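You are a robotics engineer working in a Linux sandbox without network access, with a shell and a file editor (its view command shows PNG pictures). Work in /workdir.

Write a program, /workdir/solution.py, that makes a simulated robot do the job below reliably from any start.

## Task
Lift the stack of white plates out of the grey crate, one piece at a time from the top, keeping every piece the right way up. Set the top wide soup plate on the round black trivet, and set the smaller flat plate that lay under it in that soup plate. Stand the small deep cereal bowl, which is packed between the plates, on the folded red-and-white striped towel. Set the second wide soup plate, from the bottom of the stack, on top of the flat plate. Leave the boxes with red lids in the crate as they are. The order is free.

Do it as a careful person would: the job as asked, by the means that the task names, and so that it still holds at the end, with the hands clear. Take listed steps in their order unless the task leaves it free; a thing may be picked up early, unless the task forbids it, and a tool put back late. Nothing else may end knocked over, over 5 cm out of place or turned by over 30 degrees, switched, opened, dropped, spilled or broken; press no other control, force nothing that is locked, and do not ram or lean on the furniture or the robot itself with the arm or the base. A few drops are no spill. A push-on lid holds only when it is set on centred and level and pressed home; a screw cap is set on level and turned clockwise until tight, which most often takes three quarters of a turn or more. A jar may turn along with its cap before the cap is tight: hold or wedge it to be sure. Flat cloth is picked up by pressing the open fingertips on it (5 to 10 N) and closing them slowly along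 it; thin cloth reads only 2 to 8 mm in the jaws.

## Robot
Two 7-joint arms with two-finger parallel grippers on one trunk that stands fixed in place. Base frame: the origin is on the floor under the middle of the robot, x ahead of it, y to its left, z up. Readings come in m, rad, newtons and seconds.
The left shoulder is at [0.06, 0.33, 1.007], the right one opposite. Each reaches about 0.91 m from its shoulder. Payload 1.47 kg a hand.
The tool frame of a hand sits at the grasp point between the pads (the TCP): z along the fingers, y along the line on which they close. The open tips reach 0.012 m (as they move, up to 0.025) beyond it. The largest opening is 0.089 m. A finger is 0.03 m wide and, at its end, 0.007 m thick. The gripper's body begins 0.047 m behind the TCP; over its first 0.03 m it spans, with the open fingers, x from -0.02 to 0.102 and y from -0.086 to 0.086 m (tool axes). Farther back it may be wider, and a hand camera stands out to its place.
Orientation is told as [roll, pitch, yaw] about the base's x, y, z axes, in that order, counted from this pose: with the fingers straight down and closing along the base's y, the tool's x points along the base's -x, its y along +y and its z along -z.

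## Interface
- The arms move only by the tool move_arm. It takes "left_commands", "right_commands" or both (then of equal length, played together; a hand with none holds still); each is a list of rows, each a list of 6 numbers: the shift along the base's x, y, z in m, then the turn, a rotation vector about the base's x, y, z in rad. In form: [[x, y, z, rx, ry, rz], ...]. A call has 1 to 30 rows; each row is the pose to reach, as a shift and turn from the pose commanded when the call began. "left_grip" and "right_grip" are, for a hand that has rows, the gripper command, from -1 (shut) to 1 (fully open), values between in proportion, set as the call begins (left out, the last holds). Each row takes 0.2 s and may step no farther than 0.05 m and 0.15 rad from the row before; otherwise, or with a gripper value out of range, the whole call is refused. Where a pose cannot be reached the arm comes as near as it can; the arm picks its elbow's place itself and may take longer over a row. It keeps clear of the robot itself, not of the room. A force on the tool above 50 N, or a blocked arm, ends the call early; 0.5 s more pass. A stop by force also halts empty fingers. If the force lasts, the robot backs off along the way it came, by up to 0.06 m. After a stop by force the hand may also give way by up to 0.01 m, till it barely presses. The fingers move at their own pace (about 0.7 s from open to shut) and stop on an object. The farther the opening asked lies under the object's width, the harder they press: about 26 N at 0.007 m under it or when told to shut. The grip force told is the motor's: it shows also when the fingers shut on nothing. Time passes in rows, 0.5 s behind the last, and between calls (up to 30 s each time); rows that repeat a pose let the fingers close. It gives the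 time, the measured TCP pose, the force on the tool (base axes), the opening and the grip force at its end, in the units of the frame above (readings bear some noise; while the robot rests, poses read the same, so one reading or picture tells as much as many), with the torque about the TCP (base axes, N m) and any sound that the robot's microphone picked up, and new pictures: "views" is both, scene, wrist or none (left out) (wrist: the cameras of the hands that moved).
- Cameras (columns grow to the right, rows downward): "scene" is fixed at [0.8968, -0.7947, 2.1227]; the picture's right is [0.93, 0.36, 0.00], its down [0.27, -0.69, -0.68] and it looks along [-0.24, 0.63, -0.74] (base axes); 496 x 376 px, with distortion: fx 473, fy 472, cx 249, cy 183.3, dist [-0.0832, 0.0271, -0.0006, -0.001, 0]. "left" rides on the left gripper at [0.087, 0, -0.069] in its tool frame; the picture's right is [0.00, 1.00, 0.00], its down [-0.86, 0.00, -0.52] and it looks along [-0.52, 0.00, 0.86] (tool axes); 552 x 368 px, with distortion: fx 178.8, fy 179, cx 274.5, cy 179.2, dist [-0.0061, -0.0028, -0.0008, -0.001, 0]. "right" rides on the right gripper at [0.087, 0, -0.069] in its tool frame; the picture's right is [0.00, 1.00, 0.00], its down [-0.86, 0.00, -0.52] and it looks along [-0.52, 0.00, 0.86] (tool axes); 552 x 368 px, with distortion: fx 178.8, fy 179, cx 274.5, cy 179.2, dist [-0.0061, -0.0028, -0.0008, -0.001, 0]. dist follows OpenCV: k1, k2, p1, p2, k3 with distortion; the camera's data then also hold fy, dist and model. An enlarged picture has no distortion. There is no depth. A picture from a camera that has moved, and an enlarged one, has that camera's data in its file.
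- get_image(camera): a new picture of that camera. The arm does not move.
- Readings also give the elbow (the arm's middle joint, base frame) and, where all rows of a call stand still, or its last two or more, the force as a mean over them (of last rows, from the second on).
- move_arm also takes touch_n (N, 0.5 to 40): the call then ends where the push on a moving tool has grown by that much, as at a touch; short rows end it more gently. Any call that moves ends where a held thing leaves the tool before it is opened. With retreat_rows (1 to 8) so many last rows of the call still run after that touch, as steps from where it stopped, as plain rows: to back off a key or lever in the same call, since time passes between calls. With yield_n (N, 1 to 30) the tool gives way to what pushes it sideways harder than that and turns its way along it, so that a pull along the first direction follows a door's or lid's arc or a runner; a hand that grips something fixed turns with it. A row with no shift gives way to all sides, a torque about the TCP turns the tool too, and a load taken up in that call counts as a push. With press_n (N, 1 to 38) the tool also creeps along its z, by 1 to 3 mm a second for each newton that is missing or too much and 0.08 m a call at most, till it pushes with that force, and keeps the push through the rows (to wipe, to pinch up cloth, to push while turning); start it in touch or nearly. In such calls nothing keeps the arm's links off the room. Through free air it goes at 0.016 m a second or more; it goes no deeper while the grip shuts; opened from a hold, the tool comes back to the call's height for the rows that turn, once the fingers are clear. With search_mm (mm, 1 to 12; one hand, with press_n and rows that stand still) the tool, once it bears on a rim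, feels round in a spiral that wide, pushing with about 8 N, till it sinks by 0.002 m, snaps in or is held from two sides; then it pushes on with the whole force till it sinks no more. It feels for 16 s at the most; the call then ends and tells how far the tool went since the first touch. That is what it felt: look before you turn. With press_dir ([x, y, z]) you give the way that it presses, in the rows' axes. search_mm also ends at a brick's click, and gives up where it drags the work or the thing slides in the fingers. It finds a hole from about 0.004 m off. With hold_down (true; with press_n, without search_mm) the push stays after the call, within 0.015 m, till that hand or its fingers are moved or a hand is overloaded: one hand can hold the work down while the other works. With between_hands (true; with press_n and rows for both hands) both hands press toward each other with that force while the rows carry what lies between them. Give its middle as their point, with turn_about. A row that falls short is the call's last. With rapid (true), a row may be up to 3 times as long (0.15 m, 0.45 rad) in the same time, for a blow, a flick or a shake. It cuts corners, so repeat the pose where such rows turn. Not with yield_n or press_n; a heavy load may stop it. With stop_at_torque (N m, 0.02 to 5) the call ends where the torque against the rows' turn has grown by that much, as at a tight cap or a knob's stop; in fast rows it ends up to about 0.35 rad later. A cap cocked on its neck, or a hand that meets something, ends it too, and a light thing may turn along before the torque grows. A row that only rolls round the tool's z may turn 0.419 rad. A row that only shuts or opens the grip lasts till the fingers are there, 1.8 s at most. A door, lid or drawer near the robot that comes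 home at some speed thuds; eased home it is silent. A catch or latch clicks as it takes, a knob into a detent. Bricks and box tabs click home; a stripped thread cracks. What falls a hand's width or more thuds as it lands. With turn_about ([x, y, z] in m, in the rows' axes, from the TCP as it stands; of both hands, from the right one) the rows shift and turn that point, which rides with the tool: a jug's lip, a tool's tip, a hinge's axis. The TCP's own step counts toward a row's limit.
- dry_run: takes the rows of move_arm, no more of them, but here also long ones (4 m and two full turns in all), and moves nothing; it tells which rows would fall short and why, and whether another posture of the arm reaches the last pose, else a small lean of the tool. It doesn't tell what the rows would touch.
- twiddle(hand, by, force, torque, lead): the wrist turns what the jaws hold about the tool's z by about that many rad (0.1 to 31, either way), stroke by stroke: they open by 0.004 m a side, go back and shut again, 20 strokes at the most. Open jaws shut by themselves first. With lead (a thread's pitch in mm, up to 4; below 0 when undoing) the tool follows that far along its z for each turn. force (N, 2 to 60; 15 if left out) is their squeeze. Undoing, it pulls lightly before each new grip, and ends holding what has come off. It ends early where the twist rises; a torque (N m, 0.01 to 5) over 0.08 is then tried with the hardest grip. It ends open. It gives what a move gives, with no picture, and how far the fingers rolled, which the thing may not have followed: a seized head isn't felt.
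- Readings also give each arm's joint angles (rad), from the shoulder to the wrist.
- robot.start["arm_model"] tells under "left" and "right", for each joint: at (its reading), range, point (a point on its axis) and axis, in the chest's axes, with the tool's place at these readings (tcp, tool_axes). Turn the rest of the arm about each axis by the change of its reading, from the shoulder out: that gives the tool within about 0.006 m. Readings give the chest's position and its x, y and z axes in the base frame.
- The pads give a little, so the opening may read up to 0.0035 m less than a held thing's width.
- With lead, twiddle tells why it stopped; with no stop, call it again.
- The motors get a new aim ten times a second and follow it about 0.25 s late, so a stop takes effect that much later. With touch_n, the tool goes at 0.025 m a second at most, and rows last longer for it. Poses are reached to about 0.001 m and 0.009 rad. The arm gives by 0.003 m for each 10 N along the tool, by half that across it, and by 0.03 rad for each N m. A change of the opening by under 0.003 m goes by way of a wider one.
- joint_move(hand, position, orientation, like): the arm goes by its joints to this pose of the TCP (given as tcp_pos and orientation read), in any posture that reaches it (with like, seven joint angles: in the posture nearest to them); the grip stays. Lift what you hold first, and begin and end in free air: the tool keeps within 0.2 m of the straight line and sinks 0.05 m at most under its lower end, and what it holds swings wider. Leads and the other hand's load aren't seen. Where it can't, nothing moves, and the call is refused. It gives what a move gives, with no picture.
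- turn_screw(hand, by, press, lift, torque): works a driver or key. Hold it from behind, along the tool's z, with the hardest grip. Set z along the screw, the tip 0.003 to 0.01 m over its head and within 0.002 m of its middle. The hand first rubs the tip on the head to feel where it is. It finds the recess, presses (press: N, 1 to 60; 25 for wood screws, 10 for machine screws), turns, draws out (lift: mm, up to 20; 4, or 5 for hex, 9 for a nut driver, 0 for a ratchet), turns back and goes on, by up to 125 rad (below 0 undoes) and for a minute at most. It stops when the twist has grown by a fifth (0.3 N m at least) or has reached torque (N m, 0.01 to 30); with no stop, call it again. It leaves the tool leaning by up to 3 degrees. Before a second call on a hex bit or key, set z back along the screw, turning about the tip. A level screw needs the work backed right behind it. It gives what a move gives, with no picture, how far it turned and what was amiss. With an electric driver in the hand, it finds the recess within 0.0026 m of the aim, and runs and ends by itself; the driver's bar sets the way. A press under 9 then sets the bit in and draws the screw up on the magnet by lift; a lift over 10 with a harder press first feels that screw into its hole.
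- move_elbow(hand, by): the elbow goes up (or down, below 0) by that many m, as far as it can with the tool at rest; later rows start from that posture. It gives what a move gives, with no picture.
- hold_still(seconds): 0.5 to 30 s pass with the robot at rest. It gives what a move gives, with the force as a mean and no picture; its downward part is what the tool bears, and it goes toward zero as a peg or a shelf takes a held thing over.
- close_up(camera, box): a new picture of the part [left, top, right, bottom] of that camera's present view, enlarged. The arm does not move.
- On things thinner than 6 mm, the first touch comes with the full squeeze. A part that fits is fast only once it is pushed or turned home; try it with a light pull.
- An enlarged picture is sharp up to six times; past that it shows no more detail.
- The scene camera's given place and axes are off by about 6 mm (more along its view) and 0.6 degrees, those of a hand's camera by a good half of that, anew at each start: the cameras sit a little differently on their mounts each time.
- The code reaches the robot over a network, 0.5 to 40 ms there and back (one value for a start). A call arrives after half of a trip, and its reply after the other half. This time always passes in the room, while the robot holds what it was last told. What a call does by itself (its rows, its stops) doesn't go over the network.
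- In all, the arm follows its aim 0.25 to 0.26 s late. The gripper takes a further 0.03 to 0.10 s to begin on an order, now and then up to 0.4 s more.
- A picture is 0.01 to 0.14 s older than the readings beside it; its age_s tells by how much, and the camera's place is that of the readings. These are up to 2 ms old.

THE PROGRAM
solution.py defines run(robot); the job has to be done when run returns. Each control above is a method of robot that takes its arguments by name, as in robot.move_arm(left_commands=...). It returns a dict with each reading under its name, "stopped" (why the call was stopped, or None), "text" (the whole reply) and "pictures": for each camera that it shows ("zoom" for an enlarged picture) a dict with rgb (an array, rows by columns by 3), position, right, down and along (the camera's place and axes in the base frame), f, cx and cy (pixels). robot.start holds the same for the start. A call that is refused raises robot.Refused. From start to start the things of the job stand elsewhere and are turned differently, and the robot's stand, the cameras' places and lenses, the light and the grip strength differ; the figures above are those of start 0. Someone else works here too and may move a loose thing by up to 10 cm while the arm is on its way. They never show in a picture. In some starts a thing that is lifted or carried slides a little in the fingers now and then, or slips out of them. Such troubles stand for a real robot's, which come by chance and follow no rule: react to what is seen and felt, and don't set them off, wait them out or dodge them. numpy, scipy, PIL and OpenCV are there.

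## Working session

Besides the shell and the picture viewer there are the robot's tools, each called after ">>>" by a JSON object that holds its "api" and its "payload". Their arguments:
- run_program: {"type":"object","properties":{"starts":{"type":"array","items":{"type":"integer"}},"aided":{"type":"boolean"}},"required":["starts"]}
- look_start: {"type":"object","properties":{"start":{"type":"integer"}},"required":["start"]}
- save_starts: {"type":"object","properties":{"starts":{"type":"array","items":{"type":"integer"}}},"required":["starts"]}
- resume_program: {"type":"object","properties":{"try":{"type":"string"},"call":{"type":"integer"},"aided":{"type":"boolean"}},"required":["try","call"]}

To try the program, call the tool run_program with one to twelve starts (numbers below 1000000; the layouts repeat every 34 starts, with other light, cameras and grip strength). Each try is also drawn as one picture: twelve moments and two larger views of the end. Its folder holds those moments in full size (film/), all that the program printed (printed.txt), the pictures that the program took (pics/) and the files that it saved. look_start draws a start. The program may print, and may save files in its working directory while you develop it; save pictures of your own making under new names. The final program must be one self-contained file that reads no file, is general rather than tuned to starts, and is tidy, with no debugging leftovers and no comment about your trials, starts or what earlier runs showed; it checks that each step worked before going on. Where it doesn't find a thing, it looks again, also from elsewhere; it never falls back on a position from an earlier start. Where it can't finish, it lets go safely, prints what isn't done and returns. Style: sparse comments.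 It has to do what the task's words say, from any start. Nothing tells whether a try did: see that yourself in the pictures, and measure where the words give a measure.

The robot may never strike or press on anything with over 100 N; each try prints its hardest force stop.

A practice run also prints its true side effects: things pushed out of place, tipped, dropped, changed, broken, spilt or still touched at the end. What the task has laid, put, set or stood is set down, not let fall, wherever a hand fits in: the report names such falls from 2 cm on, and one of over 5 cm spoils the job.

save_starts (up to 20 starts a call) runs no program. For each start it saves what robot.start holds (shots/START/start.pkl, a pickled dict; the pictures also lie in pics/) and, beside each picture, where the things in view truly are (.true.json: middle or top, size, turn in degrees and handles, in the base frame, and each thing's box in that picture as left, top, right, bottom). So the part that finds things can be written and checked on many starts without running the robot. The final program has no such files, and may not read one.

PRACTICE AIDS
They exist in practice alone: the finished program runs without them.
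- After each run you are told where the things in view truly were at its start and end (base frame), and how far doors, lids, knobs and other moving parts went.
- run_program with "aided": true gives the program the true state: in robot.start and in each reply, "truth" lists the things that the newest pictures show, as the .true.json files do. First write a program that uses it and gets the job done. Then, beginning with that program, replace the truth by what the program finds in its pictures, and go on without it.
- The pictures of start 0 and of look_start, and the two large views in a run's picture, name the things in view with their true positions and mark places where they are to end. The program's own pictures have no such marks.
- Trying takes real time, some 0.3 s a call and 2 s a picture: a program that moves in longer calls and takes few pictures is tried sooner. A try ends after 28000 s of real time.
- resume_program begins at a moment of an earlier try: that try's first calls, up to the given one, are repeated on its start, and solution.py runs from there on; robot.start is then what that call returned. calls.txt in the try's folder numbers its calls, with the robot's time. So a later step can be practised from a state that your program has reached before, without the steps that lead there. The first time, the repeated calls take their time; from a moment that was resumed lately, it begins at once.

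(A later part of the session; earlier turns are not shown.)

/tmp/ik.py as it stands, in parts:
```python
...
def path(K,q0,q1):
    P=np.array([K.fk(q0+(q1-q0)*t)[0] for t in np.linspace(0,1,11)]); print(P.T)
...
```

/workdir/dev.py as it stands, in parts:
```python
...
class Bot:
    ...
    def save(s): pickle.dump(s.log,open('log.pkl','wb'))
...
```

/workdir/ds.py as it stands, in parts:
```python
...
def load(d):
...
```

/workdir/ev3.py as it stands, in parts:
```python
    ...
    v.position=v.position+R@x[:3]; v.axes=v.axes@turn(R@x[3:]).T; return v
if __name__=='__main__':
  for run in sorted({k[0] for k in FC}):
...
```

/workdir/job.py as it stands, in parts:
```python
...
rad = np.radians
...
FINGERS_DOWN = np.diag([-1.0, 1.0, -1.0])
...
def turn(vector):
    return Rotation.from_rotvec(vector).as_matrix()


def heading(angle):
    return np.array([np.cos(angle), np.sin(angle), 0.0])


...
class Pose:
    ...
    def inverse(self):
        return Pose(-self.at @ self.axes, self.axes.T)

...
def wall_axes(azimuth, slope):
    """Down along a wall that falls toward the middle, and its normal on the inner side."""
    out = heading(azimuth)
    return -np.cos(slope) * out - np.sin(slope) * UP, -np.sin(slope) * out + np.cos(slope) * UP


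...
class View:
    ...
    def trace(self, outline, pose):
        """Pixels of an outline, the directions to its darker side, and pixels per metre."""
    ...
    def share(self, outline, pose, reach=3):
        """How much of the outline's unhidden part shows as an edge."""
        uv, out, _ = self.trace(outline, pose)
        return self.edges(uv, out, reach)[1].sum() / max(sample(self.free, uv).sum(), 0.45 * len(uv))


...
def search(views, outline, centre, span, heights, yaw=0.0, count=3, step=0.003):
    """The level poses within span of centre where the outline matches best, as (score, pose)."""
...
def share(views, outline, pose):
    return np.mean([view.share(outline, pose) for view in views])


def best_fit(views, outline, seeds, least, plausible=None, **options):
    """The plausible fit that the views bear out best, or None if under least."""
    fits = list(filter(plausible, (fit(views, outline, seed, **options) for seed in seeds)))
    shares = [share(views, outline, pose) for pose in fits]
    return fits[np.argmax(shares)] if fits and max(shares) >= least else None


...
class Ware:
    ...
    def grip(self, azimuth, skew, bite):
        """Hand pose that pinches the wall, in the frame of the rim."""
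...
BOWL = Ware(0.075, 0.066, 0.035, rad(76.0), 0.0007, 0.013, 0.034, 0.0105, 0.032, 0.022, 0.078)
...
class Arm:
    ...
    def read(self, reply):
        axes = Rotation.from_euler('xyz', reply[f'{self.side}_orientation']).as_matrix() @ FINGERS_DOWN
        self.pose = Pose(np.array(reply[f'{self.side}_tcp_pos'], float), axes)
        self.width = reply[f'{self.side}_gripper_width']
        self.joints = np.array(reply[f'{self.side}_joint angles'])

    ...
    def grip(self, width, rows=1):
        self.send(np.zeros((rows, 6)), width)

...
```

>>> {"api": "run_program", "payload": {"starts": [101,135,169,128,102,110,119,120,132,111,124,105], "aided": true}}

```text
start 101: the program ran to its end; ended at 365 s after 230 calls; force stops 0; side effects: none; picture: runs/030_start101/film.png
truly, at the start (base frame, m): striped soup bowl middle [0.759, -0.175, 1.188], turned 0.0 degrees; trivet middle [0.849, 0.203, 0.919], turned 178.0 degrees; side plate middle [0.75, -0.18, 1.168], turned 0.0 degrees; cereal bowl middle [0.75, -0.18, 1.129], turned 0.0 degrees; folded tea towel middle [0.614, 0.114, 0.918], turned -64.0 degrees; striped soup bowl middle [0.75, -0.18, 1.113], turned 0.0 degrees
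truly, at the end (base frame, m): striped soup bowl middle [0.847, 0.186, 0.952], turned -25.0 degrees; trivet middle [0.849, 0.203, 0.919], turned 178.0 degrees; side plate middle [0.848, 0.188, 0.949], turned 17.0 degrees; cereal bowl middle [0.609, 0.118, 0.961], turned 29.0 degrees; folded tea towel middle [0.614, 0.114, 0.918], turned -64.0 degrees; striped soup bowl middle [0.845, 0.186, 0.969], turned 17.0 degrees
truly, parts that move: top sink unit drawer slides from 0 (shut) to 475 (open) mm: 0 at the start, 0 to 0 on the way, 0 at the end; second sink unit drawer slides from 0 (shut) to 475 (open) mm: 0 at the start, 0 to 0 on the way, 0 at the end

start 135: the program ran to its end; ended at 278 s after 181 calls; force stops 0; side effects: none; picture: runs/030_start135/film.png
truly, at the start (base frame, m): striped soup bowl middle [0.759, -0.175, 1.188], turned 0.0 degrees; trivet middle [0.849, 0.203, 0.919], turned 178.0 degrees; side plate middle [0.75, -0.18, 1.168], turned 0.0 degrees; cereal bowl middle [0.75, -0.18, 1.129], turned 0.0 degrees; folded tea towel middle [0.614, 0.114, 0.918], turned -64.0 degrees; striped soup bowl middle [0.75, -0.18, 1.113], turned 0.0 degrees
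truly, at the end (base frame, m): striped soup bowl middle [0.851, 0.182, 0.952], turned -24.0 degrees; trivet middle [0.849, 0.203, 0.919], turned 178.0 degrees; side plate middle [0.851, 0.184, 0.949], turned 16.0 degrees; cereal bowl middle [0.593, 0.131, 0.961], turned 33.0 degrees; folded tea towel middle [0.614, 0.114, 0.918], turned -64.0 degrees; striped soup bowl middle [0.848, 0.182, 0.969], turned 35.0 degrees
truly, parts that move: top sink unit drawer slides from 0 (shut) to 475 (open) mm: 0 at the start, 0 to 0 on the way, 0 at the end; second sink unit drawer slides from 0 (shut) to 475 (open) mm: 0 at the start, 0 to 0 on the way, 0 at the end

start 169: the program ran to its end; ended at 309 s after 203 calls; force stops 0; side effects: none; picture: runs/030_start169/film.png
truly, at the start (base frame, m): striped soup bowl middle [0.759, -0.175, 1.188], turned 0.0 degrees; trivet middle [0.849, 0.203, 0.919], turned 178.0 degrees; side plate middle [0.75, -0.18, 1.168], turned 0.0 degrees; cereal bowl middle [0.75, -0.18, 1.129], turned 0.0 degrees; folded tea towel middle [0.614, 0.114, 0.918], turned -64.0 degrees; striped soup bowl middle [0.75, -0.18, 1.113], turned 0.0 degrees
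truly, at the end (base frame, m): striped soup bowl middle [0.849, 0.184, 0.952], turned -25.0 degrees; trivet middle [0.849, 0.203, 0.919], turned 178.0 degrees; side plate middle [0.848, 0.188, 0.949], turned 15.0 degrees; cereal bowl middle [0.611, 0.119, 0.961], turned 33.0 degrees; folded tea towel middle [0.614, 0.114, 0.918], turned -64.0 degrees; striped soup bowl middle [0.848, 0.185, 0.969], turned 29.0 degrees
truly, parts that move: top sink unit drawer slides from 0 (shut) to 475 (open) mm: 0 at the start, 0 to 0 on the way, 0 at the end; second sink unit drawer slides from 0 (shut) to 475 (open) mm: 0 at the start, 0 to 0 on the way, 0 at the end

start 128: the program ran to its end; ended at 280 s after 185 calls; force stops 0; side effects: none; picture: runs/030_start128/film.png
truly, at the start (base frame, m): striped soup bowl middle [0.709, -0.125, 1.188], turned 0.0 degrees; trivet middle [0.815, 0.246, 0.919], turned -175.0 degrees; side plate middle [0.7, -0.13, 1.168], turned 0.0 degrees; cereal bowl middle [0.7, -0.13, 1.129], turned 0.0 degrees; folded tea towel middle [0.553, 0.181, 0.918], turned 96.0 degrees; striped soup bowl middle [0.7, -0.13, 1.113], turned 0.0 degrees
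truly, at the end (base frame, m): striped soup bowl middle [0.815, 0.234, 0.952], turned -22.0 degrees; trivet middle [0.815, 0.246, 0.919], turned -175.0 degrees; side plate middle [0.815, 0.235, 0.949], turned 17.0 degrees; cereal bowl middle [0.541, 0.192, 0.961], turned 37.0 degrees; folded tea towel middle [0.553, 0.181, 0.918], turned 96.0 degrees; striped soup bowl middle [0.815, 0.236, 0.969], turned 43.0 degrees; oblong box lid middle [0.7, -0.13, 1.081], turned 0.0 degrees
truly, parts that move: second sink unit drawer slides from 0 (shut) to 475 (open) mm: 0 at the start, 0 to 0 on the way, 0 at the end; top sink unit drawer slides from 0 (shut) to 475 (open) mm: 0 at the start, 0 to 0 on the way, 0 at the end

start 102: the program ran to its end; ended at 323 s after 206 calls; force stops 0; side effects: none; picture: runs/030_start102/film.png
truly, at the start (base frame, m): striped soup bowl middle [0.759, -0.125, 1.188], turned 0.0 degrees; trivet middle [0.862, 0.148, 0.919], turned 14.0 degrees; side plate middle [0.75, -0.13, 1.168], turned 0.0 degrees; cereal bowl middle [0.75, -0.13, 1.129], turned 0.0 degrees; folded tea towel middle [0.619, 0.24, 0.918], turned -15.0 degrees; striped soup bowl middle [0.75, -0.13, 1.113], turned 0.0 degrees
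truly, at the end (base frame, m): striped soup bowl middle [0.862, 0.155, 0.952], turned -27.0 degrees; trivet middle [0.862, 0.148, 0.919], turned 14.0 degrees; side plate middle [0.862, 0.157, 0.949], turned 10.0 degrees; cereal bowl middle [0.619, 0.248, 0.961], turned 25.0 degrees; folded tea towel middle [0.619, 0.24, 0.918], turned -15.0 degrees; striped soup bowl middle [0.862, 0.159, 0.969], turned 29.0 degrees
truly, parts that move: top sink unit drawer slides from 0 (shut) to 475 (open) mm: 0 at the start, 0 to 0 on the way, 0 at the end; second sink unit drawer slides from 0 (shut) to 475 (open) mm: 0 at the start, 0 to 0 on the way, 0 at the end

start 110: the program ran to its end; ended at 278 s after 183 calls; force stops 0; side effects: none; picture: runs/030_start110/film.png
truly, at the start (base frame, m): striped soup bowl middle [0.709, -0.125, 1.188], turned 0.0 degrees; trivet middle [0.799, 0.158, 0.919], turned -171.0 degrees; side plate middle [0.7, -0.13, 1.168], turned 0.0 degrees; cereal bowl middle [0.7, -0.13, 1.129], turned 0.0 degrees; folded tea towel middle [0.554, 0.141, 0.918], turned 155.0 degrees; striped soup bowl middle [0.7, -0.13, 1.113], turned 0.0 degrees
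truly, at the end (base frame, m): striped soup bowl middle [0.801, 0.153, 0.952], turned -27.0 degrees; trivet middle [0.799, 0.158, 0.919], turned -171.0 degrees; side plate middle [0.8, 0.155, 0.949], turned 13.0 degrees; cereal bowl middle [0.546, 0.149, 0.961], turned 24.0 degrees; folded tea towel middle [0.554, 0.141, 0.918], turned 155.0 degrees; striped soup bowl middle [0.803, 0.155, 0.969], turned 38.0 degrees; oblong box lid middle [0.7, -0.13, 1.081], turned 0.0 degrees
truly, parts that move: top sink unit drawer slides from 0 (shut) to 475 (open) mm: 0 at the start, 0 to 0 on the way, 0 at the end; second sink unit drawer slides from 0 (shut) to 475 (open) mm: 0 at the start, 0 to 0 on the way, 0 at the end

start 119: the program ran to its end; ended at 276 s after 182 calls; force stops 0; side effects: none; picture: runs/030_start119/film.png
truly, at the start (base frame, m): striped soup bowl middle [0.759, -0.075, 1.188], turned 0.0 degrees; trivet middle [0.86, 0.202, 0.919], turned 83.0 degrees; side plate middle [0.75, -0.08, 1.168], turned 0.0 degrees; cereal bowl middle [0.75, -0.08, 1.129], turned 0.0 degrees; folded tea towel middle [0.615, 0.22, 0.918], turned -173.0 degrees; striped soup bowl middle [0.75, -0.08, 1.113], turned 0.0 degrees
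truly, at the end (base frame, m): striped soup bowl middle [0.865, 0.203, 0.952], turned -25.0 degrees; trivet middle [0.86, 0.202, 0.919], turned 83.0 degrees; side plate middle [0.863, 0.205, 0.949], turned 14.0 degrees; cereal bowl middle [0.609, 0.224, 0.961], turned 10.0 degrees; folded tea towel middle [0.615, 0.22, 0.918], turned -173.0 degrees; striped soup bowl middle [0.861, 0.203, 0.969], turned 41.0 degrees
truly, parts that move: top sink unit drawer slides from 0 (shut) to 475 (open) mm: 0 at the start, 0 to 0 on the way, 0 at the end; second sink unit drawer slides from 0 (shut) to 475 (open) mm: 0 at the start, 0 to 0 on the way, 0 at the end

start 120: the program ran to its end; ended at 286 s after 185 calls; force stops 0; side effects: none; picture: runs/030_start120/film.png
truly, at the start (base frame, m): striped soup bowl middle [0.759, -0.125, 1.188], turned 0.0 degrees; trivet middle [0.863, 0.149, 0.919], turned -73.0 degrees; side plate middle [0.75, -0.13, 1.168], turned 0.0 degrees; cereal bowl middle [0.75, -0.13, 1.129], turned 0.0 degrees; folded tea towel middle [0.614, 0.231, 0.918], turned 15.0 degrees; striped soup bowl middle [0.75, -0.13, 1.113], turned 0.0 degrees
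truly, at the end (base frame, m): striped soup bowl middle [0.864, 0.157, 0.952], turned -28.0 degrees; trivet middle [0.863, 0.149, 0.919], turned -73.0 degrees; side plate middle [0.862, 0.16, 0.949], turned 10.0 degrees; cereal bowl middle [0.6, 0.254, 0.961], turned 42.0 degrees; folded tea towel middle [0.614, 0.231, 0.918], turned 15.0 degrees; striped soup bowl middle [0.861, 0.16, 0.969], turned 31.0 degrees
truly, parts that move: top sink unit drawer slides from 0 (shut) to 475 (open) mm: 0 at the start, 0 to 0 on the way, 0 at the end; second sink unit drawer slides from 0 (shut) to 475 (open) mm: 0 at the start, 0 to 0 on the way, 0 at the end

start 132: the program ran to its end; ended at 281 s after 185 calls; force stops 0; side effects: none; picture: runs/030_start132/film.png
truly, at the start (base frame, m): striped soup bowl middle [0.759, -0.175, 1.188], turned 0.0 degrees; trivet middle [0.874, 0.092, 0.919], turned 10.0 degrees; side plate middle [0.75, -0.18, 1.168], turned 0.0 degrees; cereal bowl middle [0.75, -0.18, 1.129], turned 0.0 degrees; folded tea towel middle [0.625, 0.17, 0.918], turned 174.0 degrees; striped soup bowl middle [0.75, -0.18, 1.113], turned 0.0 degrees
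truly, at the end (base frame, m): striped soup bowl middle [0.876, 0.102, 0.952], turned -28.0 degrees; trivet middle [0.874, 0.092, 0.919], turned 10.0 degrees; side plate middle [0.875, 0.103, 0.949], turned 11.0 degrees; cereal bowl middle [0.62, 0.177, 0.961], turned 30.0 degrees; folded tea towel middle [0.625, 0.17, 0.918], turned 174.0 degrees; striped soup bowl middle [0.874, 0.104, 0.969], turned 31.0 degrees
truly, parts that move: top sink unit drawer slides from 0 (shut) to 475 (open) mm: 0 at the start, 0 to 0 on the way, 0 at the end; second sink unit drawer slides from 0 (shut) to 475 (open) mm: 0 at the start, 0 to 0 on the way, 0 at the end

start 111: the program ran to its end; ended at 340 s after 217 calls; force stops 0; side effects: none; picture: runs/030_start111/film.png
truly, at the start (base frame, m): striped soup bowl middle [0.759, -0.125, 1.188], turned 0.0 degrees; trivet middle [0.915, 0.233, 0.919], turned -170.0 degrees; side plate middle [0.75, -0.13, 1.168], turned 0.0 degrees; cereal bowl middle [0.75, -0.13, 1.129], turned 0.0 degrees; folded tea towel middle [0.616, 0.177, 0.918], turned 62.0 degrees; striped soup bowl middle [0.75, -0.13, 1.113], turned 0.0 degrees
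truly, at the end (base frame, m): striped soup bowl middle [0.9, 0.231, 0.952], turned -22.0 degrees; trivet middle [0.915, 0.233, 0.919], turned -170.0 degrees; side plate middle [0.902, 0.231, 0.949], turned 16.0 degrees; cereal bowl middle [0.611, 0.184, 0.961], turned 35.0 degrees; folded tea towel middle [0.616, 0.177, 0.918], turned 62.0 degrees; striped soup bowl middle [0.901, 0.23, 0.969], turned 42.0 degrees
truly, parts that move: top sink unit drawer slides from 0 (shut) to 475 (open) mm: 0 at the start, 0 to 0 on the way, 0 at the end; second sink unit drawer slides from 0 (shut) to 475 (open) mm: 0 at the start, 0 to 0 on the way, 0 at the end

start 124: the program ran to its end; ended at 309 s after 203 calls; force stops 0; side effects: none; picture: runs/030_start124/film.png
truly, at the start (base frame, m): striped soup bowl middle [0.759, -0.125, 1.188], turned 0.0 degrees; trivet middle [0.809, 0.228, 0.919], turned 91.0 degrees; side plate middle [0.75, -0.13, 1.168], turned 0.0 degrees; cereal bowl middle [0.75, -0.13, 1.129], turned 0.0 degrees; folded tea towel middle [0.597, 0.224, 0.918], turned -101.0 degrees; striped soup bowl middle [0.75, -0.13, 1.113], turned 0.0 degrees
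truly, at the end (base frame, m): striped soup bowl middle [0.811, 0.224, 0.952], turned -23.0 degrees; trivet middle [0.809, 0.228, 0.919], turned 91.0 degrees; side plate middle [0.806, 0.229, 0.949], turned 15.0 degrees; cereal bowl middle [0.593, 0.229, 0.961], turned 31.0 degrees; folded tea towel middle [0.597, 0.224, 0.918], turned -101.0 degrees; striped soup bowl middle [0.812, 0.223, 0.969], turned 40.0 degrees
truly, parts that move: top sink unit drawer slides from 0 (shut) to 475 (open) mm: 0 at the start, 0 to 0 on the way, 0 at the end; second sink unit drawer slides from 0 (shut) to 475 (open) mm: 0 at the start, 0 to 0 on the way, 0 at the end

start 105: the program ran to its end; ended at 287 s after 181 calls; force stops 0; side effects: none; picture: runs/030_start105/film.png
truly, at the start (base frame, m): striped soup bowl middle [0.759, -0.125, 1.188], turned 0.0 degrees; trivet middle [0.885, 0.237, 0.919], turned -175.0 degrees; side plate middle [0.75, -0.13, 1.168], turned 0.0 degrees; cereal bowl middle [0.75, -0.13, 1.129], turned 0.0 degrees; folded tea towel middle [0.638, 0.204, 0.918], turned 121.0 degrees; striped soup bowl middle [0.75, -0.13, 1.113], turned 0.0 degrees
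truly, at the end (base frame, m): striped soup bowl middle [0.89, 0.23, 0.952], turned -23.0 degrees; trivet middle [0.885, 0.237, 0.919], turned -175.0 degrees; side plate middle [0.884, 0.237, 0.949], turned 15.0 degrees; cereal bowl middle [0.632, 0.207, 0.961], turned 23.0 degrees; folded tea towel middle [0.638, 0.204, 0.918], turned 121.0 degrees; striped soup bowl middle [0.893, 0.235, 0.969], turned 43.0 degrees
truly, parts that move: top sink unit drawer slides from 0 (shut) to 475 (open) mm: 0 at the start, 0 to 0 on the way, 0 at the end; second sink unit drawer slides from 0 (shut) to 475 (open) mm: 0 at the start, 0 to 0 on the way, 0 at the end
```

```bash
cd /workdir; python3 summ.py 030 | cut -c1-330; for s in 135 120; do echo == $s; awk '/plan_hold az .* skew [2-9]/{f=1} f' runs/030_start$s/trace.txt | grep -v "joint_move" | cut -c1-170 | sed -n '10,52p' | grep -v "grasp\|let_go\|withdraw"; done
```

```text
030_start101 top 17/t0 flat  2/t1 last  2/t1 bowl  6/t0 | 37-37-37-37 38-38-43-43 32-32-32-11v51 37v9-37v10-37v15-37v18 41-41-35-35 | Trying the cereal bowl again: it does not go down. pop snap 
030_start102 top  7/t0 flat  2/t1 last  4/t1 bowl  8/t0 | 41-41-41-41 39-39-45-45 32v34 32-32-23-23 41-41-41-41 | Trying the cereal bowl again: it slid in the fingers. 
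030_start105 top  9/t0 flat  9/t4 last  6/t4 bowl  7/t0 | 41-45-38-34 37-42-42-42 32-32-32-38 41-41-46-40 | 
030_start110 top  5/t0 flat  2/t1 last  3/t1 bowl 11/t0 | 41-41-41-41 37-37-37-37 32-32-32-37v11 41-41-41-41 | pop, pop snap, snap 
030_start111 top 15/t0 flat  2/t1 last  1/t1 bowl  9/t0 | 41-41-41-41 36-36-41-41 32v9-32v17 32-38v9-33-39 41-41-41-34 | Trying the cereal bowl again: it slid in the fingers. 
030_start119 top  5/t0 flat  3/t1 last  4/t1 bowl  7/t0 | 41-36-36-36 39-39-39-39 36-36-36-36 41-41-41-41 | 
030_start120 top  8/t0 flat  4/t2 last  4/t2 bowl 27/t0 | 41-41-41-37 38-38-45v9-45v10 32-32-32-24 41-41-41-41 | 
030_start124 top  4/t0 flat  7/t3 last  1/t3 bowl  6/t0 | 41-41-37-30 42-42-42-42 32-32-32-39 30v17 41-41-41-41 | Trying the second soup plate again: it slid in the fingers. 
030_start128 top 12/t0 flat  1/t0 last  2/t0 bowl 16/t0 | 41-41-41-41 38-38-38-38 32-32-32v12-32 41-41-34-34 | 
030_start132 top 10/t0 flat  1/t0 last  3/t0 bowl  9/t0 | 46-46-42-42 37-37-37-42 32-32-32-39v9 41-41-41-41 | 
030_start135 top 21/t0 flat  2/t1 last  3/t1 bowl 27/t0 | 41-46-46-46 38-38-42-42 32-32-32-12v9 41-41-41-41 | pop snap 
030_start169 top 19/t0 flat  4/t2 last  1/t2 bowl  6/t0 | 35-35-35-39 38-38-43-43 32-32-32v9-32 23v19 41-41-41-41 | Trying the second soup plate again: it slid in the fingers. 
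== 135
117 184 r lift [0.6797, -0.1639, 1.1865] F [0.4, 0.2, -3.6] T0.23 w 0.0137 q [0.1 0.3 0.2 1.3] 
       cereal b [0.749, -0.177, 1.16] t2
   ~ best_fit [0.752, -0.1768, 1.1908] t2 [0.489 0.764] r0.073
   ~ measure bite 0.0320 droop 0.003
120 187 r lift [0.6705, -0.1662, 1.232] F [-0.5, 0.1, -4.5] T0.26 w 0.0137 q [0.1 0.4 0.2 1.4] 
       cereal b [0.74, -0.177, 1.205] t6
   ~ best_fit [0.7418, -0.1795, 1.2363] t6 [0.326 0.784] r0.073
   ~ measure bite 0.0320 droop 0.007
123 192 r carry [0.5293, 0.0867, 1.2385] F [-0.4, 0.9, -3.3] T0.20 w 0.0137 q [0.4 0.4 0.2 1.4] 
       cereal b [0.594, 0.109, 1.204] t14
   ~ best_fit None r0.073
   ~ measure bite 0.0320 droop 0.007
   ~ find_towel [0.6063, 0.1196, 0.928] t0
127 195 r carry [0.5377, 0.1005, 1.104] F [0.3, 0.3, -3.0] T0.26 w 0.0137 q [0.4 0.3 0.2 1. ] 
       cereal b [0.603, 0.123, 1.07] t13
       cereal b [0.603, 0.123, 1.069] t13
   ~ best_fit [0.6106, 0.1189, 1.087] t5 [0.394 0.364] r0.073
   ~ measure bite 0.0122 droop 0.009
   ~ find_towel [0.6063, 0.1196, 0.928] t0
131 198 r carry [0.5333, 0.1005, 1.0387] F [-0.3, -0.3, -3.1] T0.21 w 0.0132 q [0.3 0.3 0.3 0.8] 
132 199 r set_down [0.5333, 0.0998, 1.0319] F [-0.2, -0.1, -3.6] T0.24 w 0.0132 q [0.3 0.3 0.3 0.8] 
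133 202 r set_down [0.5327, 0.1007, 1.0036] F [0.0, -0.1, -2.3] T0.20 w 0.0132 q [0.3 0.3 0.3 0.7] {'stopped in row 12 (right hand)': 'the force on the tool changed by as
       cereal b [0.593, 0.131, 0.961] t0
   ~ best_fit [0.5905, 0.1314, 0.9943] t1 [0.976] r0.073
   ~ best_fit [0.8579, 0.1818, 0.9492] t0 [0.963] r0.099
   ~ best_fit [0.7474, -0.1794, 1.133] t0 [0.974 0.796] r0.127
   ~ best_fit [0.8484, 0.1815, 0.9734] t0 [0.792] r0.127
   ~ plan_hold az 107 skew 0
   ~ best_fit [0.7467, -0.1828, 1.1317] t0 [0.804] r0.127
   ~ best_fit [0.7471, -0.1814, 1.1326] t0 [0.806] r0.127
== 120
120 188 r lift [0.6815, -0.1143, 1.1876] F [-0.4, -0.4, -3.0] T0.20 w 0.014 q [0.1 0.3 0.4 1.1] 
       cereal b [0.751, -0.128, 1.163] t0
   ~ best_fit [0.7524, -0.1261, 1.1941] t1 [0.544 0.755] r0.073
   ~ measure bite 0.0320 droop 0.002
123 192 r lift [0.6791, -0.1155, 1.2302] F [0.2, -0.8, -3.3] T0.23 w 0.014 q [0.1 0.3 0.4 1.2] 
       cereal b [0.749, -0.129, 1.206] t1
   ~ best_fit [0.7504, -0.1274, 1.237] t1 [0.511 0.75 ] r0.073
   ~ measure bite 0.0320 droop 0.003
126 197 r carry [0.502, 0.1584, 1.2326] F [-0.2, 1.0, -3.4] T0.26 w 0.0131 q [0.4 0.4 0.3 1.3] 
       cereal b [0.568, 0.191, 1.201] t7
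       cereal b [0.567, 0.191, 1.201] t7
   ~ best_fit None r0.073
   ~ measure bite 0.0320 droop 0.003
   ~ find_towel [0.6088, 0.2398, 0.928] t0
130 200 r carry [0.5446, 0.2111, 1.0964] F [-1.1, -0.2, -2.9] T0.22 w 0.0102 q [0.5 0.6 0.3 1. ] 
       cereal b [0.61, 0.249, 1.059] t7
   ~ best_fit [0.6099, 0.2439, 1.0994] t2 [0.352 0.364] r0.073
   ~ measure bite 0.0244 droop 0.000
   ~ find_towel [0.6041, 0.2417, 0.928] t0
134 204 r carry [0.5437, 0.2115, 1.0184] F [-0.2, -0.1, -3.5] T0.25 w 0.0102 q [0.5 0.6 0.3 0.8] 
135 205 r set_down [0.5358, 0.2134, 1.0113] F [-0.1, -0.1, -3.5] T0.22 w 0.0102 q [0.5 0.6 0.3 0.8] 
136 206 r set_down [0.5356, 0.2138, 1.001] F [-0.6, -0.6, -1.9] T0.17 w 0.0102 q [0.5 0.6 0.4 0.8] {'stopped in row 5 (right hand)': 'the force on the tool changed by as 
137 207 r set_down [0.536, 0.2137, 1.0005] F [0.3, 0.2, -1.7] T0.15 w 0.0101 q [0.5 0.6 0.4 0.8] {'stopped in row 3 (right hand)': 'the force on the tool changed by as mu
       cereal b [0.6, 0.254, 0.961] t0
   ~ best_fit [0.5997, 0.2542, 0.9961] t2 [0.766] r0.073
   ~ best_fit [0.8696, 0.1593, 0.9523] t1 [0.955] r0.099
   ~ best_fit [0.749, -0.1287, 1.1336] t0 [0.952 0.742] r0.127
   ~ best_fit [0.8624, 0.1581, 0.9753] t0 [0.93] r0.127
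   ~ plan_hold az 106 skew 0
   ~ best_fit [0.7484, -0.131, 1.133] t0 [0.761] r0.127
   ~ best_fit [0.748, -0.131, 1.1334] t0 [0.829] r0.127
```

```bash
cd /workdir; cat > /tmp/bw.py <<'E'
import sys,re
for d in sys.argv[1:]:
    print('==',d); T=open('runs/%s/trace.txt'%d).read().split('\n'); on=False
    for l in T:
        if 'plan_hold' in l: on='skew 0' not in l
        if on and not re.search('joint_move|grasp<|withdraw|let_go|r0.127|r0.099|grip<',l):
            if l.startswith('       '):
                m=re.search(r'cereal b [^|]*',l)
                if m: print('      T',m.group(0)[9:])
            else: print(re.sub(r"q \[.*?\]|\{'stopped.*",'',l)[:120])
E
python3 /tmp/bw.py 030_start101 030_start111 | uniq | head -120
```

```text
== 030_start101
   ~ plan_hold az 164 skew 25
   ~ best_fit [0.7504, -0.1776, 1.1603] t1 [0.949] r0.073
   ~ best_fit [0.7507, -0.1773, 1.163] t5 [0.706] r0.073
   ~ grasp bite 0.0320
117 190 r lift [0.6822, -0.1635, 1.1878] F [0.7, -0.7, -4.0] T0.26 w 0.0133  
      T [0.752, -0.178, 1.164] t0 
   ~ best_fit [0.7529, -0.1754, 1.1966] t1 [0.348 0.828] r0.073
   ~ measure bite 0.0320 droop 0.000
120 192 r lift [0.6701, -0.1658, 1.2332] F [-0.6, -0.3, -3.1] T0.21 w 0.0133  
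      T [0.74, -0.178, 1.207] t5
   ~ best_fit [0.7405, -0.1785, 1.24] t5 [0.203 0.794] r0.073
   ~ measure bite 0.0320 droop 0.004
123 197 r carry [0.5364, 0.0861, 1.2374] F [-0.2, -0.4, -2.9] T0.13 w 0.0233  
      T [0.578, 0.102, 1.16] t41 
   ~ best_fit None r0.073
   ~ measure bite 0.0320 droop 0.004
   ~ find_towel [0.6141, 0.1159, 0.928] t0
127 200 r carry [0.5441, 0.0979, 1.1003] F [-0.3, -0.9, -3.0] T0.18 w 0.0233  
      T [0.586, 0.113, 1.022] t40
   ~ best_fit [0.6167, 0.1101, 1.0432] t42 [0.471 0.323] r0.073
   ~ measure bite 0.0114 droop 0.051
   ~ find_towel [0.6113, 0.1184, 0.928] t0
131 203 r carry [0.5407, 0.0976, 1.0835] F [1.3, 0.6, -3.7] T0.15 w 0.0233  
132 204 r set_down [0.5376, 0.0997, 1.0754] F [0.2, -0.5, -3.9] T0.15 w 0.0233  
133 206 r set_down [0.5381, 0.1003, 1.0524] F [0.4, -0.3, -2.1] T0.08 w 0.0233  
134 207 r set_down [0.5379, 0.1003, 1.0524] F [0.4, -0.2, -2.5] T0.07 w 0.0233  
135 208 r set_down [0.5378, 0.1003, 1.0524] F [-0.5, -0.5, -2.2] T0.13 w 0.0233  
136 209 r set_down [0.5378, 0.1003, 1.0524] F [0.1, 1.0, -2.1] T0.08 w 0.0233  
137 210 r set_down [0.5375, 0.1004, 1.0523] F [-0.2, -1.2, -2.1] T0.06 w 0.0233  
138 212 r rise<put_back [0.5046, 0.0716, 1.2718] F [1.8, -0.1, 0.8] T0.48 w 0.0064  
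139 216 r put_back [0.6226, -0.1762, 1.2805] F [-0.6, -0.3, -3.3] T0.25 w 0.0068  
140 218 r set_down<put_back [0.6766, -0.161, 1.2409] F [0.4, 0.5, -2.9] T0.23 w 0.0068  
141 223 r set_down<put_back [0.6759, -0.1601, 1.1729] F [-0.1, -0.6, -0.9] T0.11 w 0.0061  
Trying the cereal bowl again: it does not go down.
      T [0.749, -0.175, 1.127] t3 
   ~ best_fit [0.7475, -0.1749, 1.1635] t4 [0.824 0.705] r0.073
   ~ find_towel [0.6143, 0.1139, 0.928] t0
   ~ plan_hold az 165 skew 25
   ~ best_fit [0.7498, -0.1742, 1.1619] t2 [0.778] r0.073
   ~ best_fit [0.7502, -0.175, 1.1572] t3 [0.84] r0.073
   ~ grasp bite 0.0320
162 266 r lift [0.6807, -0.1602, 1.1834] F [-0.2, -0.2, -3.0] T0.20 w 0.0135  
      T [0.749, -0.174, 1.158] t5
   ~ best_fit [0.7509, -0.1744, 1.1909] t6 [0.286 0.819] r0.073
   ~ measure bite 0.0373 droop 0.009
165 269 r lift [0.6758, -0.1622, 1.2277] F [-0.4, -0.4, -3.2] T0.23 w 0.0135  
      T [0.743, -0.177, 1.201] t5
   ~ best_fit [0.7465, -0.1761, 1.2337] t6 [0.248 0.868] r0.073
   ~ measure bite 0.0373 droop 0.010
168 274 r carry [0.5364, 0.0867, 1.2327] F [0.8, -0.4, -3.6] T0.21 w 0.0138  
      T [0.602, 0.102, 1.203] t8
   ~ best_fit [0.607, 0.104, 1.2349] t8 [0.    0.817] r0.073
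   ~ measure bite 0.0373 droop 0.015
   ~ find_towel [0.6143, 0.1169, 0.928] t0
172 277 r carry [0.5455, 0.0993, 1.1053] F [-0.5, 0.4, -2.7] T0.17 w 0.0136  
      T [0.61, 0.116, 1.073] t11
   ~ best_fit [0.6161, 0.1158, 1.1058] t12 [0.28  0.527] r0.073
   ~ measure bite 0.0373 droop 0.018
   ~ find_towel [0.6143, 0.1169, 0.928] t0
176 281 r carry [0.5472, 0.0991, 1.0246] F [-0.1, 0.3, -3.5] T0.23 w 0.0136  
177 282 r set_down [0.5469, 0.0997, 1.0178] F [-0.1, -1.2, -3.8] T0.20 w 0.0136  
178 284 r set_down [0.5465, 0.1003, 1.0] F [-0.3, -1.0, -3.0] T0.20 w 0.0136  
179 285 r set_down [0.5475, 0.1002, 0.9989] F [-0.4, 1.1, -3.3] T0.16 w 0.0136  
180 286 r set_down [0.5473, 0.0996, 0.9983] F [-0.3, 0.3, -1.8] T0.08 w 0.0136  
181 288 r set_down [0.5474, 0.0998, 0.9983] F [-0.6, -0.2, -2.0] T0.10 w 0.0136  
182 288 r set_down [0.5471, 0.0997, 0.9979] F [-0.7, -1.0, -1.7] T0.12 w 0.0136  
      T [0.609, 0.118, 0.961] t0
   ~ best_fit [0.6096, 0.1208, 0.9993] t2 [0.935] r0.073
== 030_start111
   ~ plan_hold az 164 skew 25
   ~ best_fit [0.7483, -0.1269, 1.1598] t0 [0.937] r0.073
   ~ best_fit [0.7502, -0.1279, 1.1583] t1 [0.935] r0.073
   ~ grasp bite 0.0320
117 190 r lift [0.6807, -0.1135, 1.1848] F [0.2, -1.1, -2.6] T0.23 w 0.0139  
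      T [0.747, -0.129, 1.156] t6
   ~ best_fit [0.7502, -0.1289, 1.1879] t7 [0.214 0.769] r0.073
   ~ measure bite 0.0320 droop 0.009
120 192 r lift [0.6662, -0.1184, 1.2283] F [-0.5, -0.1, -3.7] T0.20 w 0.0139  
      T [0.731, -0.134, 1.194] t11
      T [0.731, -0.134, 1.195] t11
   ~ best_fit [0.7362, -0.136, 1.2254] t12 [0.27  0.828] r0.073
   ~ measure bite 0.0320 droop 0.017
123 195 r set_down<put_back [0.6809, -0.1122, 1.1844] F [-0.2, 0.5, -2.7] T0.19 w 0.0139  
124 197 r set_down<put_back [0.6816, -0.1123, 1.1679] F [-0.4, -0.2, -1.3] T0.07 w 0.0139  
125 198 r set_down<put_back [0.6818, -0.1124, 1.1663] F [0.3, 0.0, -2.5] T0.17 w 0.0139  
126 200 r set_down<put_back [0.6817, -0.1129, 1.1643] F [1.0, -0.1, -2.3] T0.23 w 0.0139  
127 201 r set_down<put_back [0.6818, -0.1126, 1.1646] F [-1.2, 0.3, -1.9] T0.08 w 0.0139  
128 202 r set_down<put_back [0.6812, -0.1124, 1.1624] F [0.3, -0.2, -3.7] T0.22 w 0.0135  
Trying the cereal bowl again: it slid in the fingers.
      T [0.75, -0.125, 1.129] t0
   ~ best_fit [0.7465, -0.1227, 1.1655] t2 [0.742 0.64 ] r0.073
   ~ find_towel [0.6143, 0.1801, 0.928] t0
   ~ plan_hold az 165 skew 25
   ~ best_fit [0.7484, -0.1215, 1.1594] t1 [0.933] r0.073
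   ~ best_fit [0.7499, -0.1223, 1.1585] t1 [0.929] r0.073
   ~ grasp bite 0.0320
149 243 r lift [0.6811, -0.1089, 1.1858] F [-0.2, 0.1, -4.2] T0.23 w 0.0136  
      T [0.749, -0.124, 1.159] t4
   ~ best_fit [0.7503, -0.1231, 1.1914] t5 [0.238 0.742] r0.073
   ~ measure bite 0.0320 droop 0.005
152 246 r lift [0.6651, -0.1135, 1.2288] F [-0.6, -0.1, -3.4] T0.24 w 0.0136  
      T [0.733, -0.128, 1.202] t4
   ~ best_fit [0.7315, -0.1277, 1.236] t5 [0.283 0.74 ] r0.073
   ~ measure bite 0.0377 droop 0.009
155 250 r carry [0.5074, 0.1159, 1.2317] F [0.1, -0.1, -3.6] T0.24 w 0.0136  
      T [0.574, 0.137, 1.204] t4
      T [0.573, 0.137, 1.204] t4
   ~ best_fit [0.5753, 0.1393, 1.2349] t5 [0.    0.814] r0.073
   ~ measure bite 0.0329 droop 0.008
   ~ find_towel [0.61, 0.1823, 0.928] t0
159 254 r carry [0.5427, 0.1599, 1.104] F [-0.5, -0.3, -3.6] T0.23 w 0.0136  
      T [0.609, 0.182, 1.077] t4
      T [0.608, 0.182, 1.076] t5
      T [0.608, 0.181, 1.076] t5
   ~ best_fit [0.6099, 0.1835, 1.113] t5 [0.78  0.163] r0.073
   ~ measure bite 0.0387 droop 0.008
   ~ find_towel [0.6115, 0.1823, 0.928] t0
163 257 r carry [0.5441, 0.16, 1.0121] F [0.3, 0.7, -2.9] T0.18 w 0.0142  
164 258 r set_down [0.5464, 0.1599, 1.0059] F [0.3, 0.4, -3.1] T0.24 w 0.0142  
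```

```bash
cd /workdir; cat > /tmp/mk.py <<'E'
import sys; sys.path.insert(0,'/workdir')
import pickle,glob,re,numpy as np
from job import *
import ds
ds.WANT=('lift','carry')
out=[]
for d in sorted(glob.glob('runs/018*')+glob.glob('runs/02[189]*')+glob.glob('runs/03*')):
    try: L=ds.load(d)
    except Exception as e: print(d,e); continue
    T=open(d+'/trace.txt').read()
    plans=[(int(re.search(r'\n(\d+) ',T[m.end():]).group(1)),int(m.group(1))) for m in re.finditer(r'plan_hold az \d+ skew (\d+)',T)]
    for a,b in zip(L,L[1:]):
        if b['cam']=='right' and b['tag'].split('<')[0] in('lift','carry') and a['cam']=='left' and b['state']['right_gripper_width']<0.03 and b['state']['right_gripper_width']>0.002:
            t=[x for x in (b.get('truth') or [])+(a.get('truth') or []) if x['name']=='cereal bowl']
            if not t or a.get('view') is None: continue
            st=b['state']; hand=Pose(np.array(st['right_tcp_pos']),Rotation.from_euler('xyz',st['right_orientation']).as_matrix()@FINGERS_DOWN)
            skew=[s for n,s in plans if n<=b['n']][-1]
            out.append((d[5:],b['n'],hand,rad(skew),[a['view'],b['view']],t[0],st['right_gripper_width']))
print(len(out)); pickle.dump(out,open('/tmp/bowl.pkl','wb'))
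E
python3 /tmp/mk.py; ls -la /tmp/bowl.pkl; nproc
```

```text
99
-rw-r--r-- 1 agent agent 1005672027 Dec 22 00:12 /tmp/bowl.pkl
2
```

```bash
cd /workdir; sed -i "s/ds.WANT=('lift','carry')/ds.WANT=('lift','carry','see_close')/; s/            skew=\[s for/            for v in (a['view'],b['view']): v.rgb=v.light=None\n            skew=[s for/" /tmp/mk.py; python3 /tmp/mk.py; cat > /tmp/evb.py <<'E'
import sys; sys.path.insert(0,'/workdir')
import pickle,time,numpy as np
from job import *
np.set_printoptions(precision=2,suppress=True)
D=pickle.load(open('/tmp/bowl.pkl','rb'))
def meas(hand,skew,views,swivels,n,first,bites,sags):
    ware=BOWL; down,normal=wall_axes(0.0,ware.slope); seeds=[]
    for bite in bites:
        level=hand@ware.grip(0.0,skew,bite).inverse(); tips=Pose(ware.radius*heading(0.0)+bite*down)
        for sag in rad(sags):
            for sw in rad(swivels):
                seeds.append(level@tips@Pose(np.zeros(3),turn(sw*normal)@turn((0,-sag,0)))@tips.inverse())
    seeds.sort(key=lambda s:-share(views,ware.outline,s))
    return best_fit(views,ware.outline,seeds[:n],0.3,first=first)
def ev(name,*a):
    t0=time.time(); bad=[];E=[]
    for d,n,hand,skew,views,t,w in D:
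        r=meas(hand,skew,views,*a)
        e=r and 1000*np.linalg.norm(r.at-0.033*r.z-t['centre'])
        if r is None or e>9 or abs(np.degrees(r.tilt)-t['tilt'])>5: bad.append('%s/%d t%d:%s'%(d.replace('start',''),n,t['tilt'],r and 'e%.0f t%.0f %s'%(e,np.degrees(r.tilt),np.array([v.share(BOWL.outline,r) for v in views]))))
        else: E.append(e)
    print(name,'bad',len(bad),'of',len(D),'med %.1f'%np.median(E),'%.2fs'%((time.time()-t0)/len(D)),*bad[:24],sep=' | ',flush=True)
if __name__=='__main__':
    ev('now',[0],3,0.008,np.arange(0.008,0.052,0.004),np.arange(-3,43,3))
    ev('swivel',[-24,-16,-8,0,8,16,24],5,0.008,np.arange(0.008,0.052,0.006),np.arange(-4,49,4))
E
python3 /tmp/evb.py
```

```text
191
now | bad | 16 | of | 191 | med 2.4 | 1.00s | 018_19/125 t8:e9 t3 [0.45 0.32] | 018_20/117 t7:e15 t1 [0.33 0.42] | 018_22/114 t6:None | 018_6/125 t6:e10 t3 [0.18 0.48] | 018_6/325 t9:e12 t3 [0.32 0.36] | 021_25/146 t2:None | 021_29/146 t6:None | 021_33/117 t5:e9 t6 [0.26 0.47] | 028_14/131 t0:e9 t3 [0.59 0.28] | 029_101/126 t9:e16 t2 [0.31 0.4 ] | 030_101/126 t41:None | 030_101/130 t40:e12 t42 [0.47 0.32] | 030_120/129 t7:None | 030_120/133 t7:e8 t2 [0.35 0.37] | 030_135/126 t14:None | 030_135/130 t13:e17 t5 [0.38 0.36]
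Still running in the background as job /tmp/bash_jobs.1000/e664326d8f8c (pid 6645).
```

```bash
cat /tmp/bash_jobs.1000/e664326d8f8c/stdout | tail -1; uptime; ps aux --sort=-%cpu | head -4 | cut -c1-150
```

```text
swivel | bad | 8 | of | 191 | med 2.4 | 3.44s | 018_22/114 t6:e17 t11 [0.28 0.36] | 018_22/121 t8:None | 021_26/125 t6:e10 t5 [0.44 0.46] | 021_29/146 t6:e50 t26 [0.44 0.24] | 029_101/126 t9:None | 030_101/126 t41:None | 030_101/130 t40:e11 t42 [0.46 0.33] | 030_128/126 t8:None
 00:28:50 up  5:23,  0 users,  load average: 0.66, 0.97, 1.10
USER       PID %CPU %MEM    VSZ   RSS TTY      STAT START   TIME COMMAND
root      5468  0.9  0.0      0     0 ?        I    Dec21   0:38 [kdamond.0]
root         1  0.6  0.3  67980 13300 ?        S<Ll Dec21   2:10 /process_api --firecracker-init --addr 0.0.0.0:2024 --max-ws-buffer-size 32768 --bloc
```

```bash
cd /workdir; cat > /tmp/evb2.py <<'E'
import sys; sys.path.insert(0,'/tmp')
import evb; from evb import *
B='018_19/125 018_20/117 018_22/114 018_6/125 018_6/325 021_25/146 021_29/146 021_33/117 028_14/131 029_101/126 030_101/126 030_101/130 030_120/129 030_120/133 030_135/126 030_135/130 018_22/121 021_26/125 030_128/126'.split()
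evb.D=[x for k,x in enumerate(D) if '%s/%d'%(x[0].replace('start',''),x[1]) in B or k%8==0]
def meas(hand,skew,views,swivels,n,first,bites,sags,reach,spread):
    ware=BOWL; down,normal=wall_axes(0.0,ware.slope); seeds=[]
    for bite in bites:
        level=hand@ware.grip(0.0,skew,bite).inverse(); tips=Pose(ware.radius*heading(0.0)+bite*down)
        for sag in rad(sags):
            for sw in rad(swivels):
                seeds.append(level@tips@Pose(np.zeros(3),turn(sw*normal)@turn((0,-sag,0)))@tips.inverse())
    seeds.sort(key=lambda s:-sum(v.share(ware.outline,s,reach) for v in views))
    return best_fit(views,ware.outline,seeds[:n],0.3,first=first,spread=spread)
evb.meas=meas
b=np.arange(0.008,0.052,0.008); s=np.arange(-6,49,6)
ev('A',[-12,0,12],5,0.012,b,s,10,LOOSE)
ev('B',[-12,0,12],8,0.015,b,s,14,LOOSE)
ev('C',[0],6,0.015,b,s,14,LOOSE)
E
python3 /tmp/evb2.py
```

```text
A | bad | 7 | of | 43 | med 2.5 | 1.52s | 018_22/114 t6:None | 018_6/125 t6:e9 t1 [0.55 0.38] | 021_29/146 t6:e50 t26 [0.5  0.22] | 030_101/126 t41:None | 030_101/130 t40:e11 t43 [0.45 0.37] | 030_120/129 t7:None | 030_128/126 t8:None
B | bad | 6 | of | 43 | med 2.6 | 2.12s | 018_22/114 t6:e25 t8 [0.22 0.39] | 021_29/146 t6:e50 t26 [0.5  0.22] | 028_14/131 t0:e9 t3 [0.59 0.29] | 030_101/126 t41:None | 030_120/129 t7:None | 030_128/126 t8:None
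C | bad | 7 | of | 43 | med 2.5 | 0.98s | 018_22/114 t6:None | 021_29/146 t6:e50 t26 [0.5  0.22] | 028_14/131 t0:e9 t3 [0.59 0.29] | 030_101/126 t41:None | 030_128/126 t8:None | 030_135/126 t14:None | 030_135/130 t13:e14 t6 [0.39 0.39]
```

```bash
cd /workdir; python3 - <<'E'
import pickle,numpy as np
from PIL import Image,ImageDraw
C=[('018_start22',114),('021_start29',146),('030_start101',126),('030_start120',129),('030_start128',126),('030_start135',126)]
m=Image.new('RGB',(1380,920))
for k,(d,n) in enumerate(C):
    L=pickle.load(open('runs/%s/log.pkl'%d,'rb')); i=[j for j,r in enumerate(L) if r['n']==n][0]
    for q,r in enumerate((L[i-1],L[i])):
        im=Image.fromarray(list(r['pictures'].values())[0]['rgb']); im.thumbnail((345,300)) if q==0 else None
        if q==1: im=im.crop((100,0,460,300)).resize((345,288))
        m.paste(im,(690*(k%2)+345*q,305*(k//2)))
m.save('view/m.png')
E
```

```text
(no output)
```

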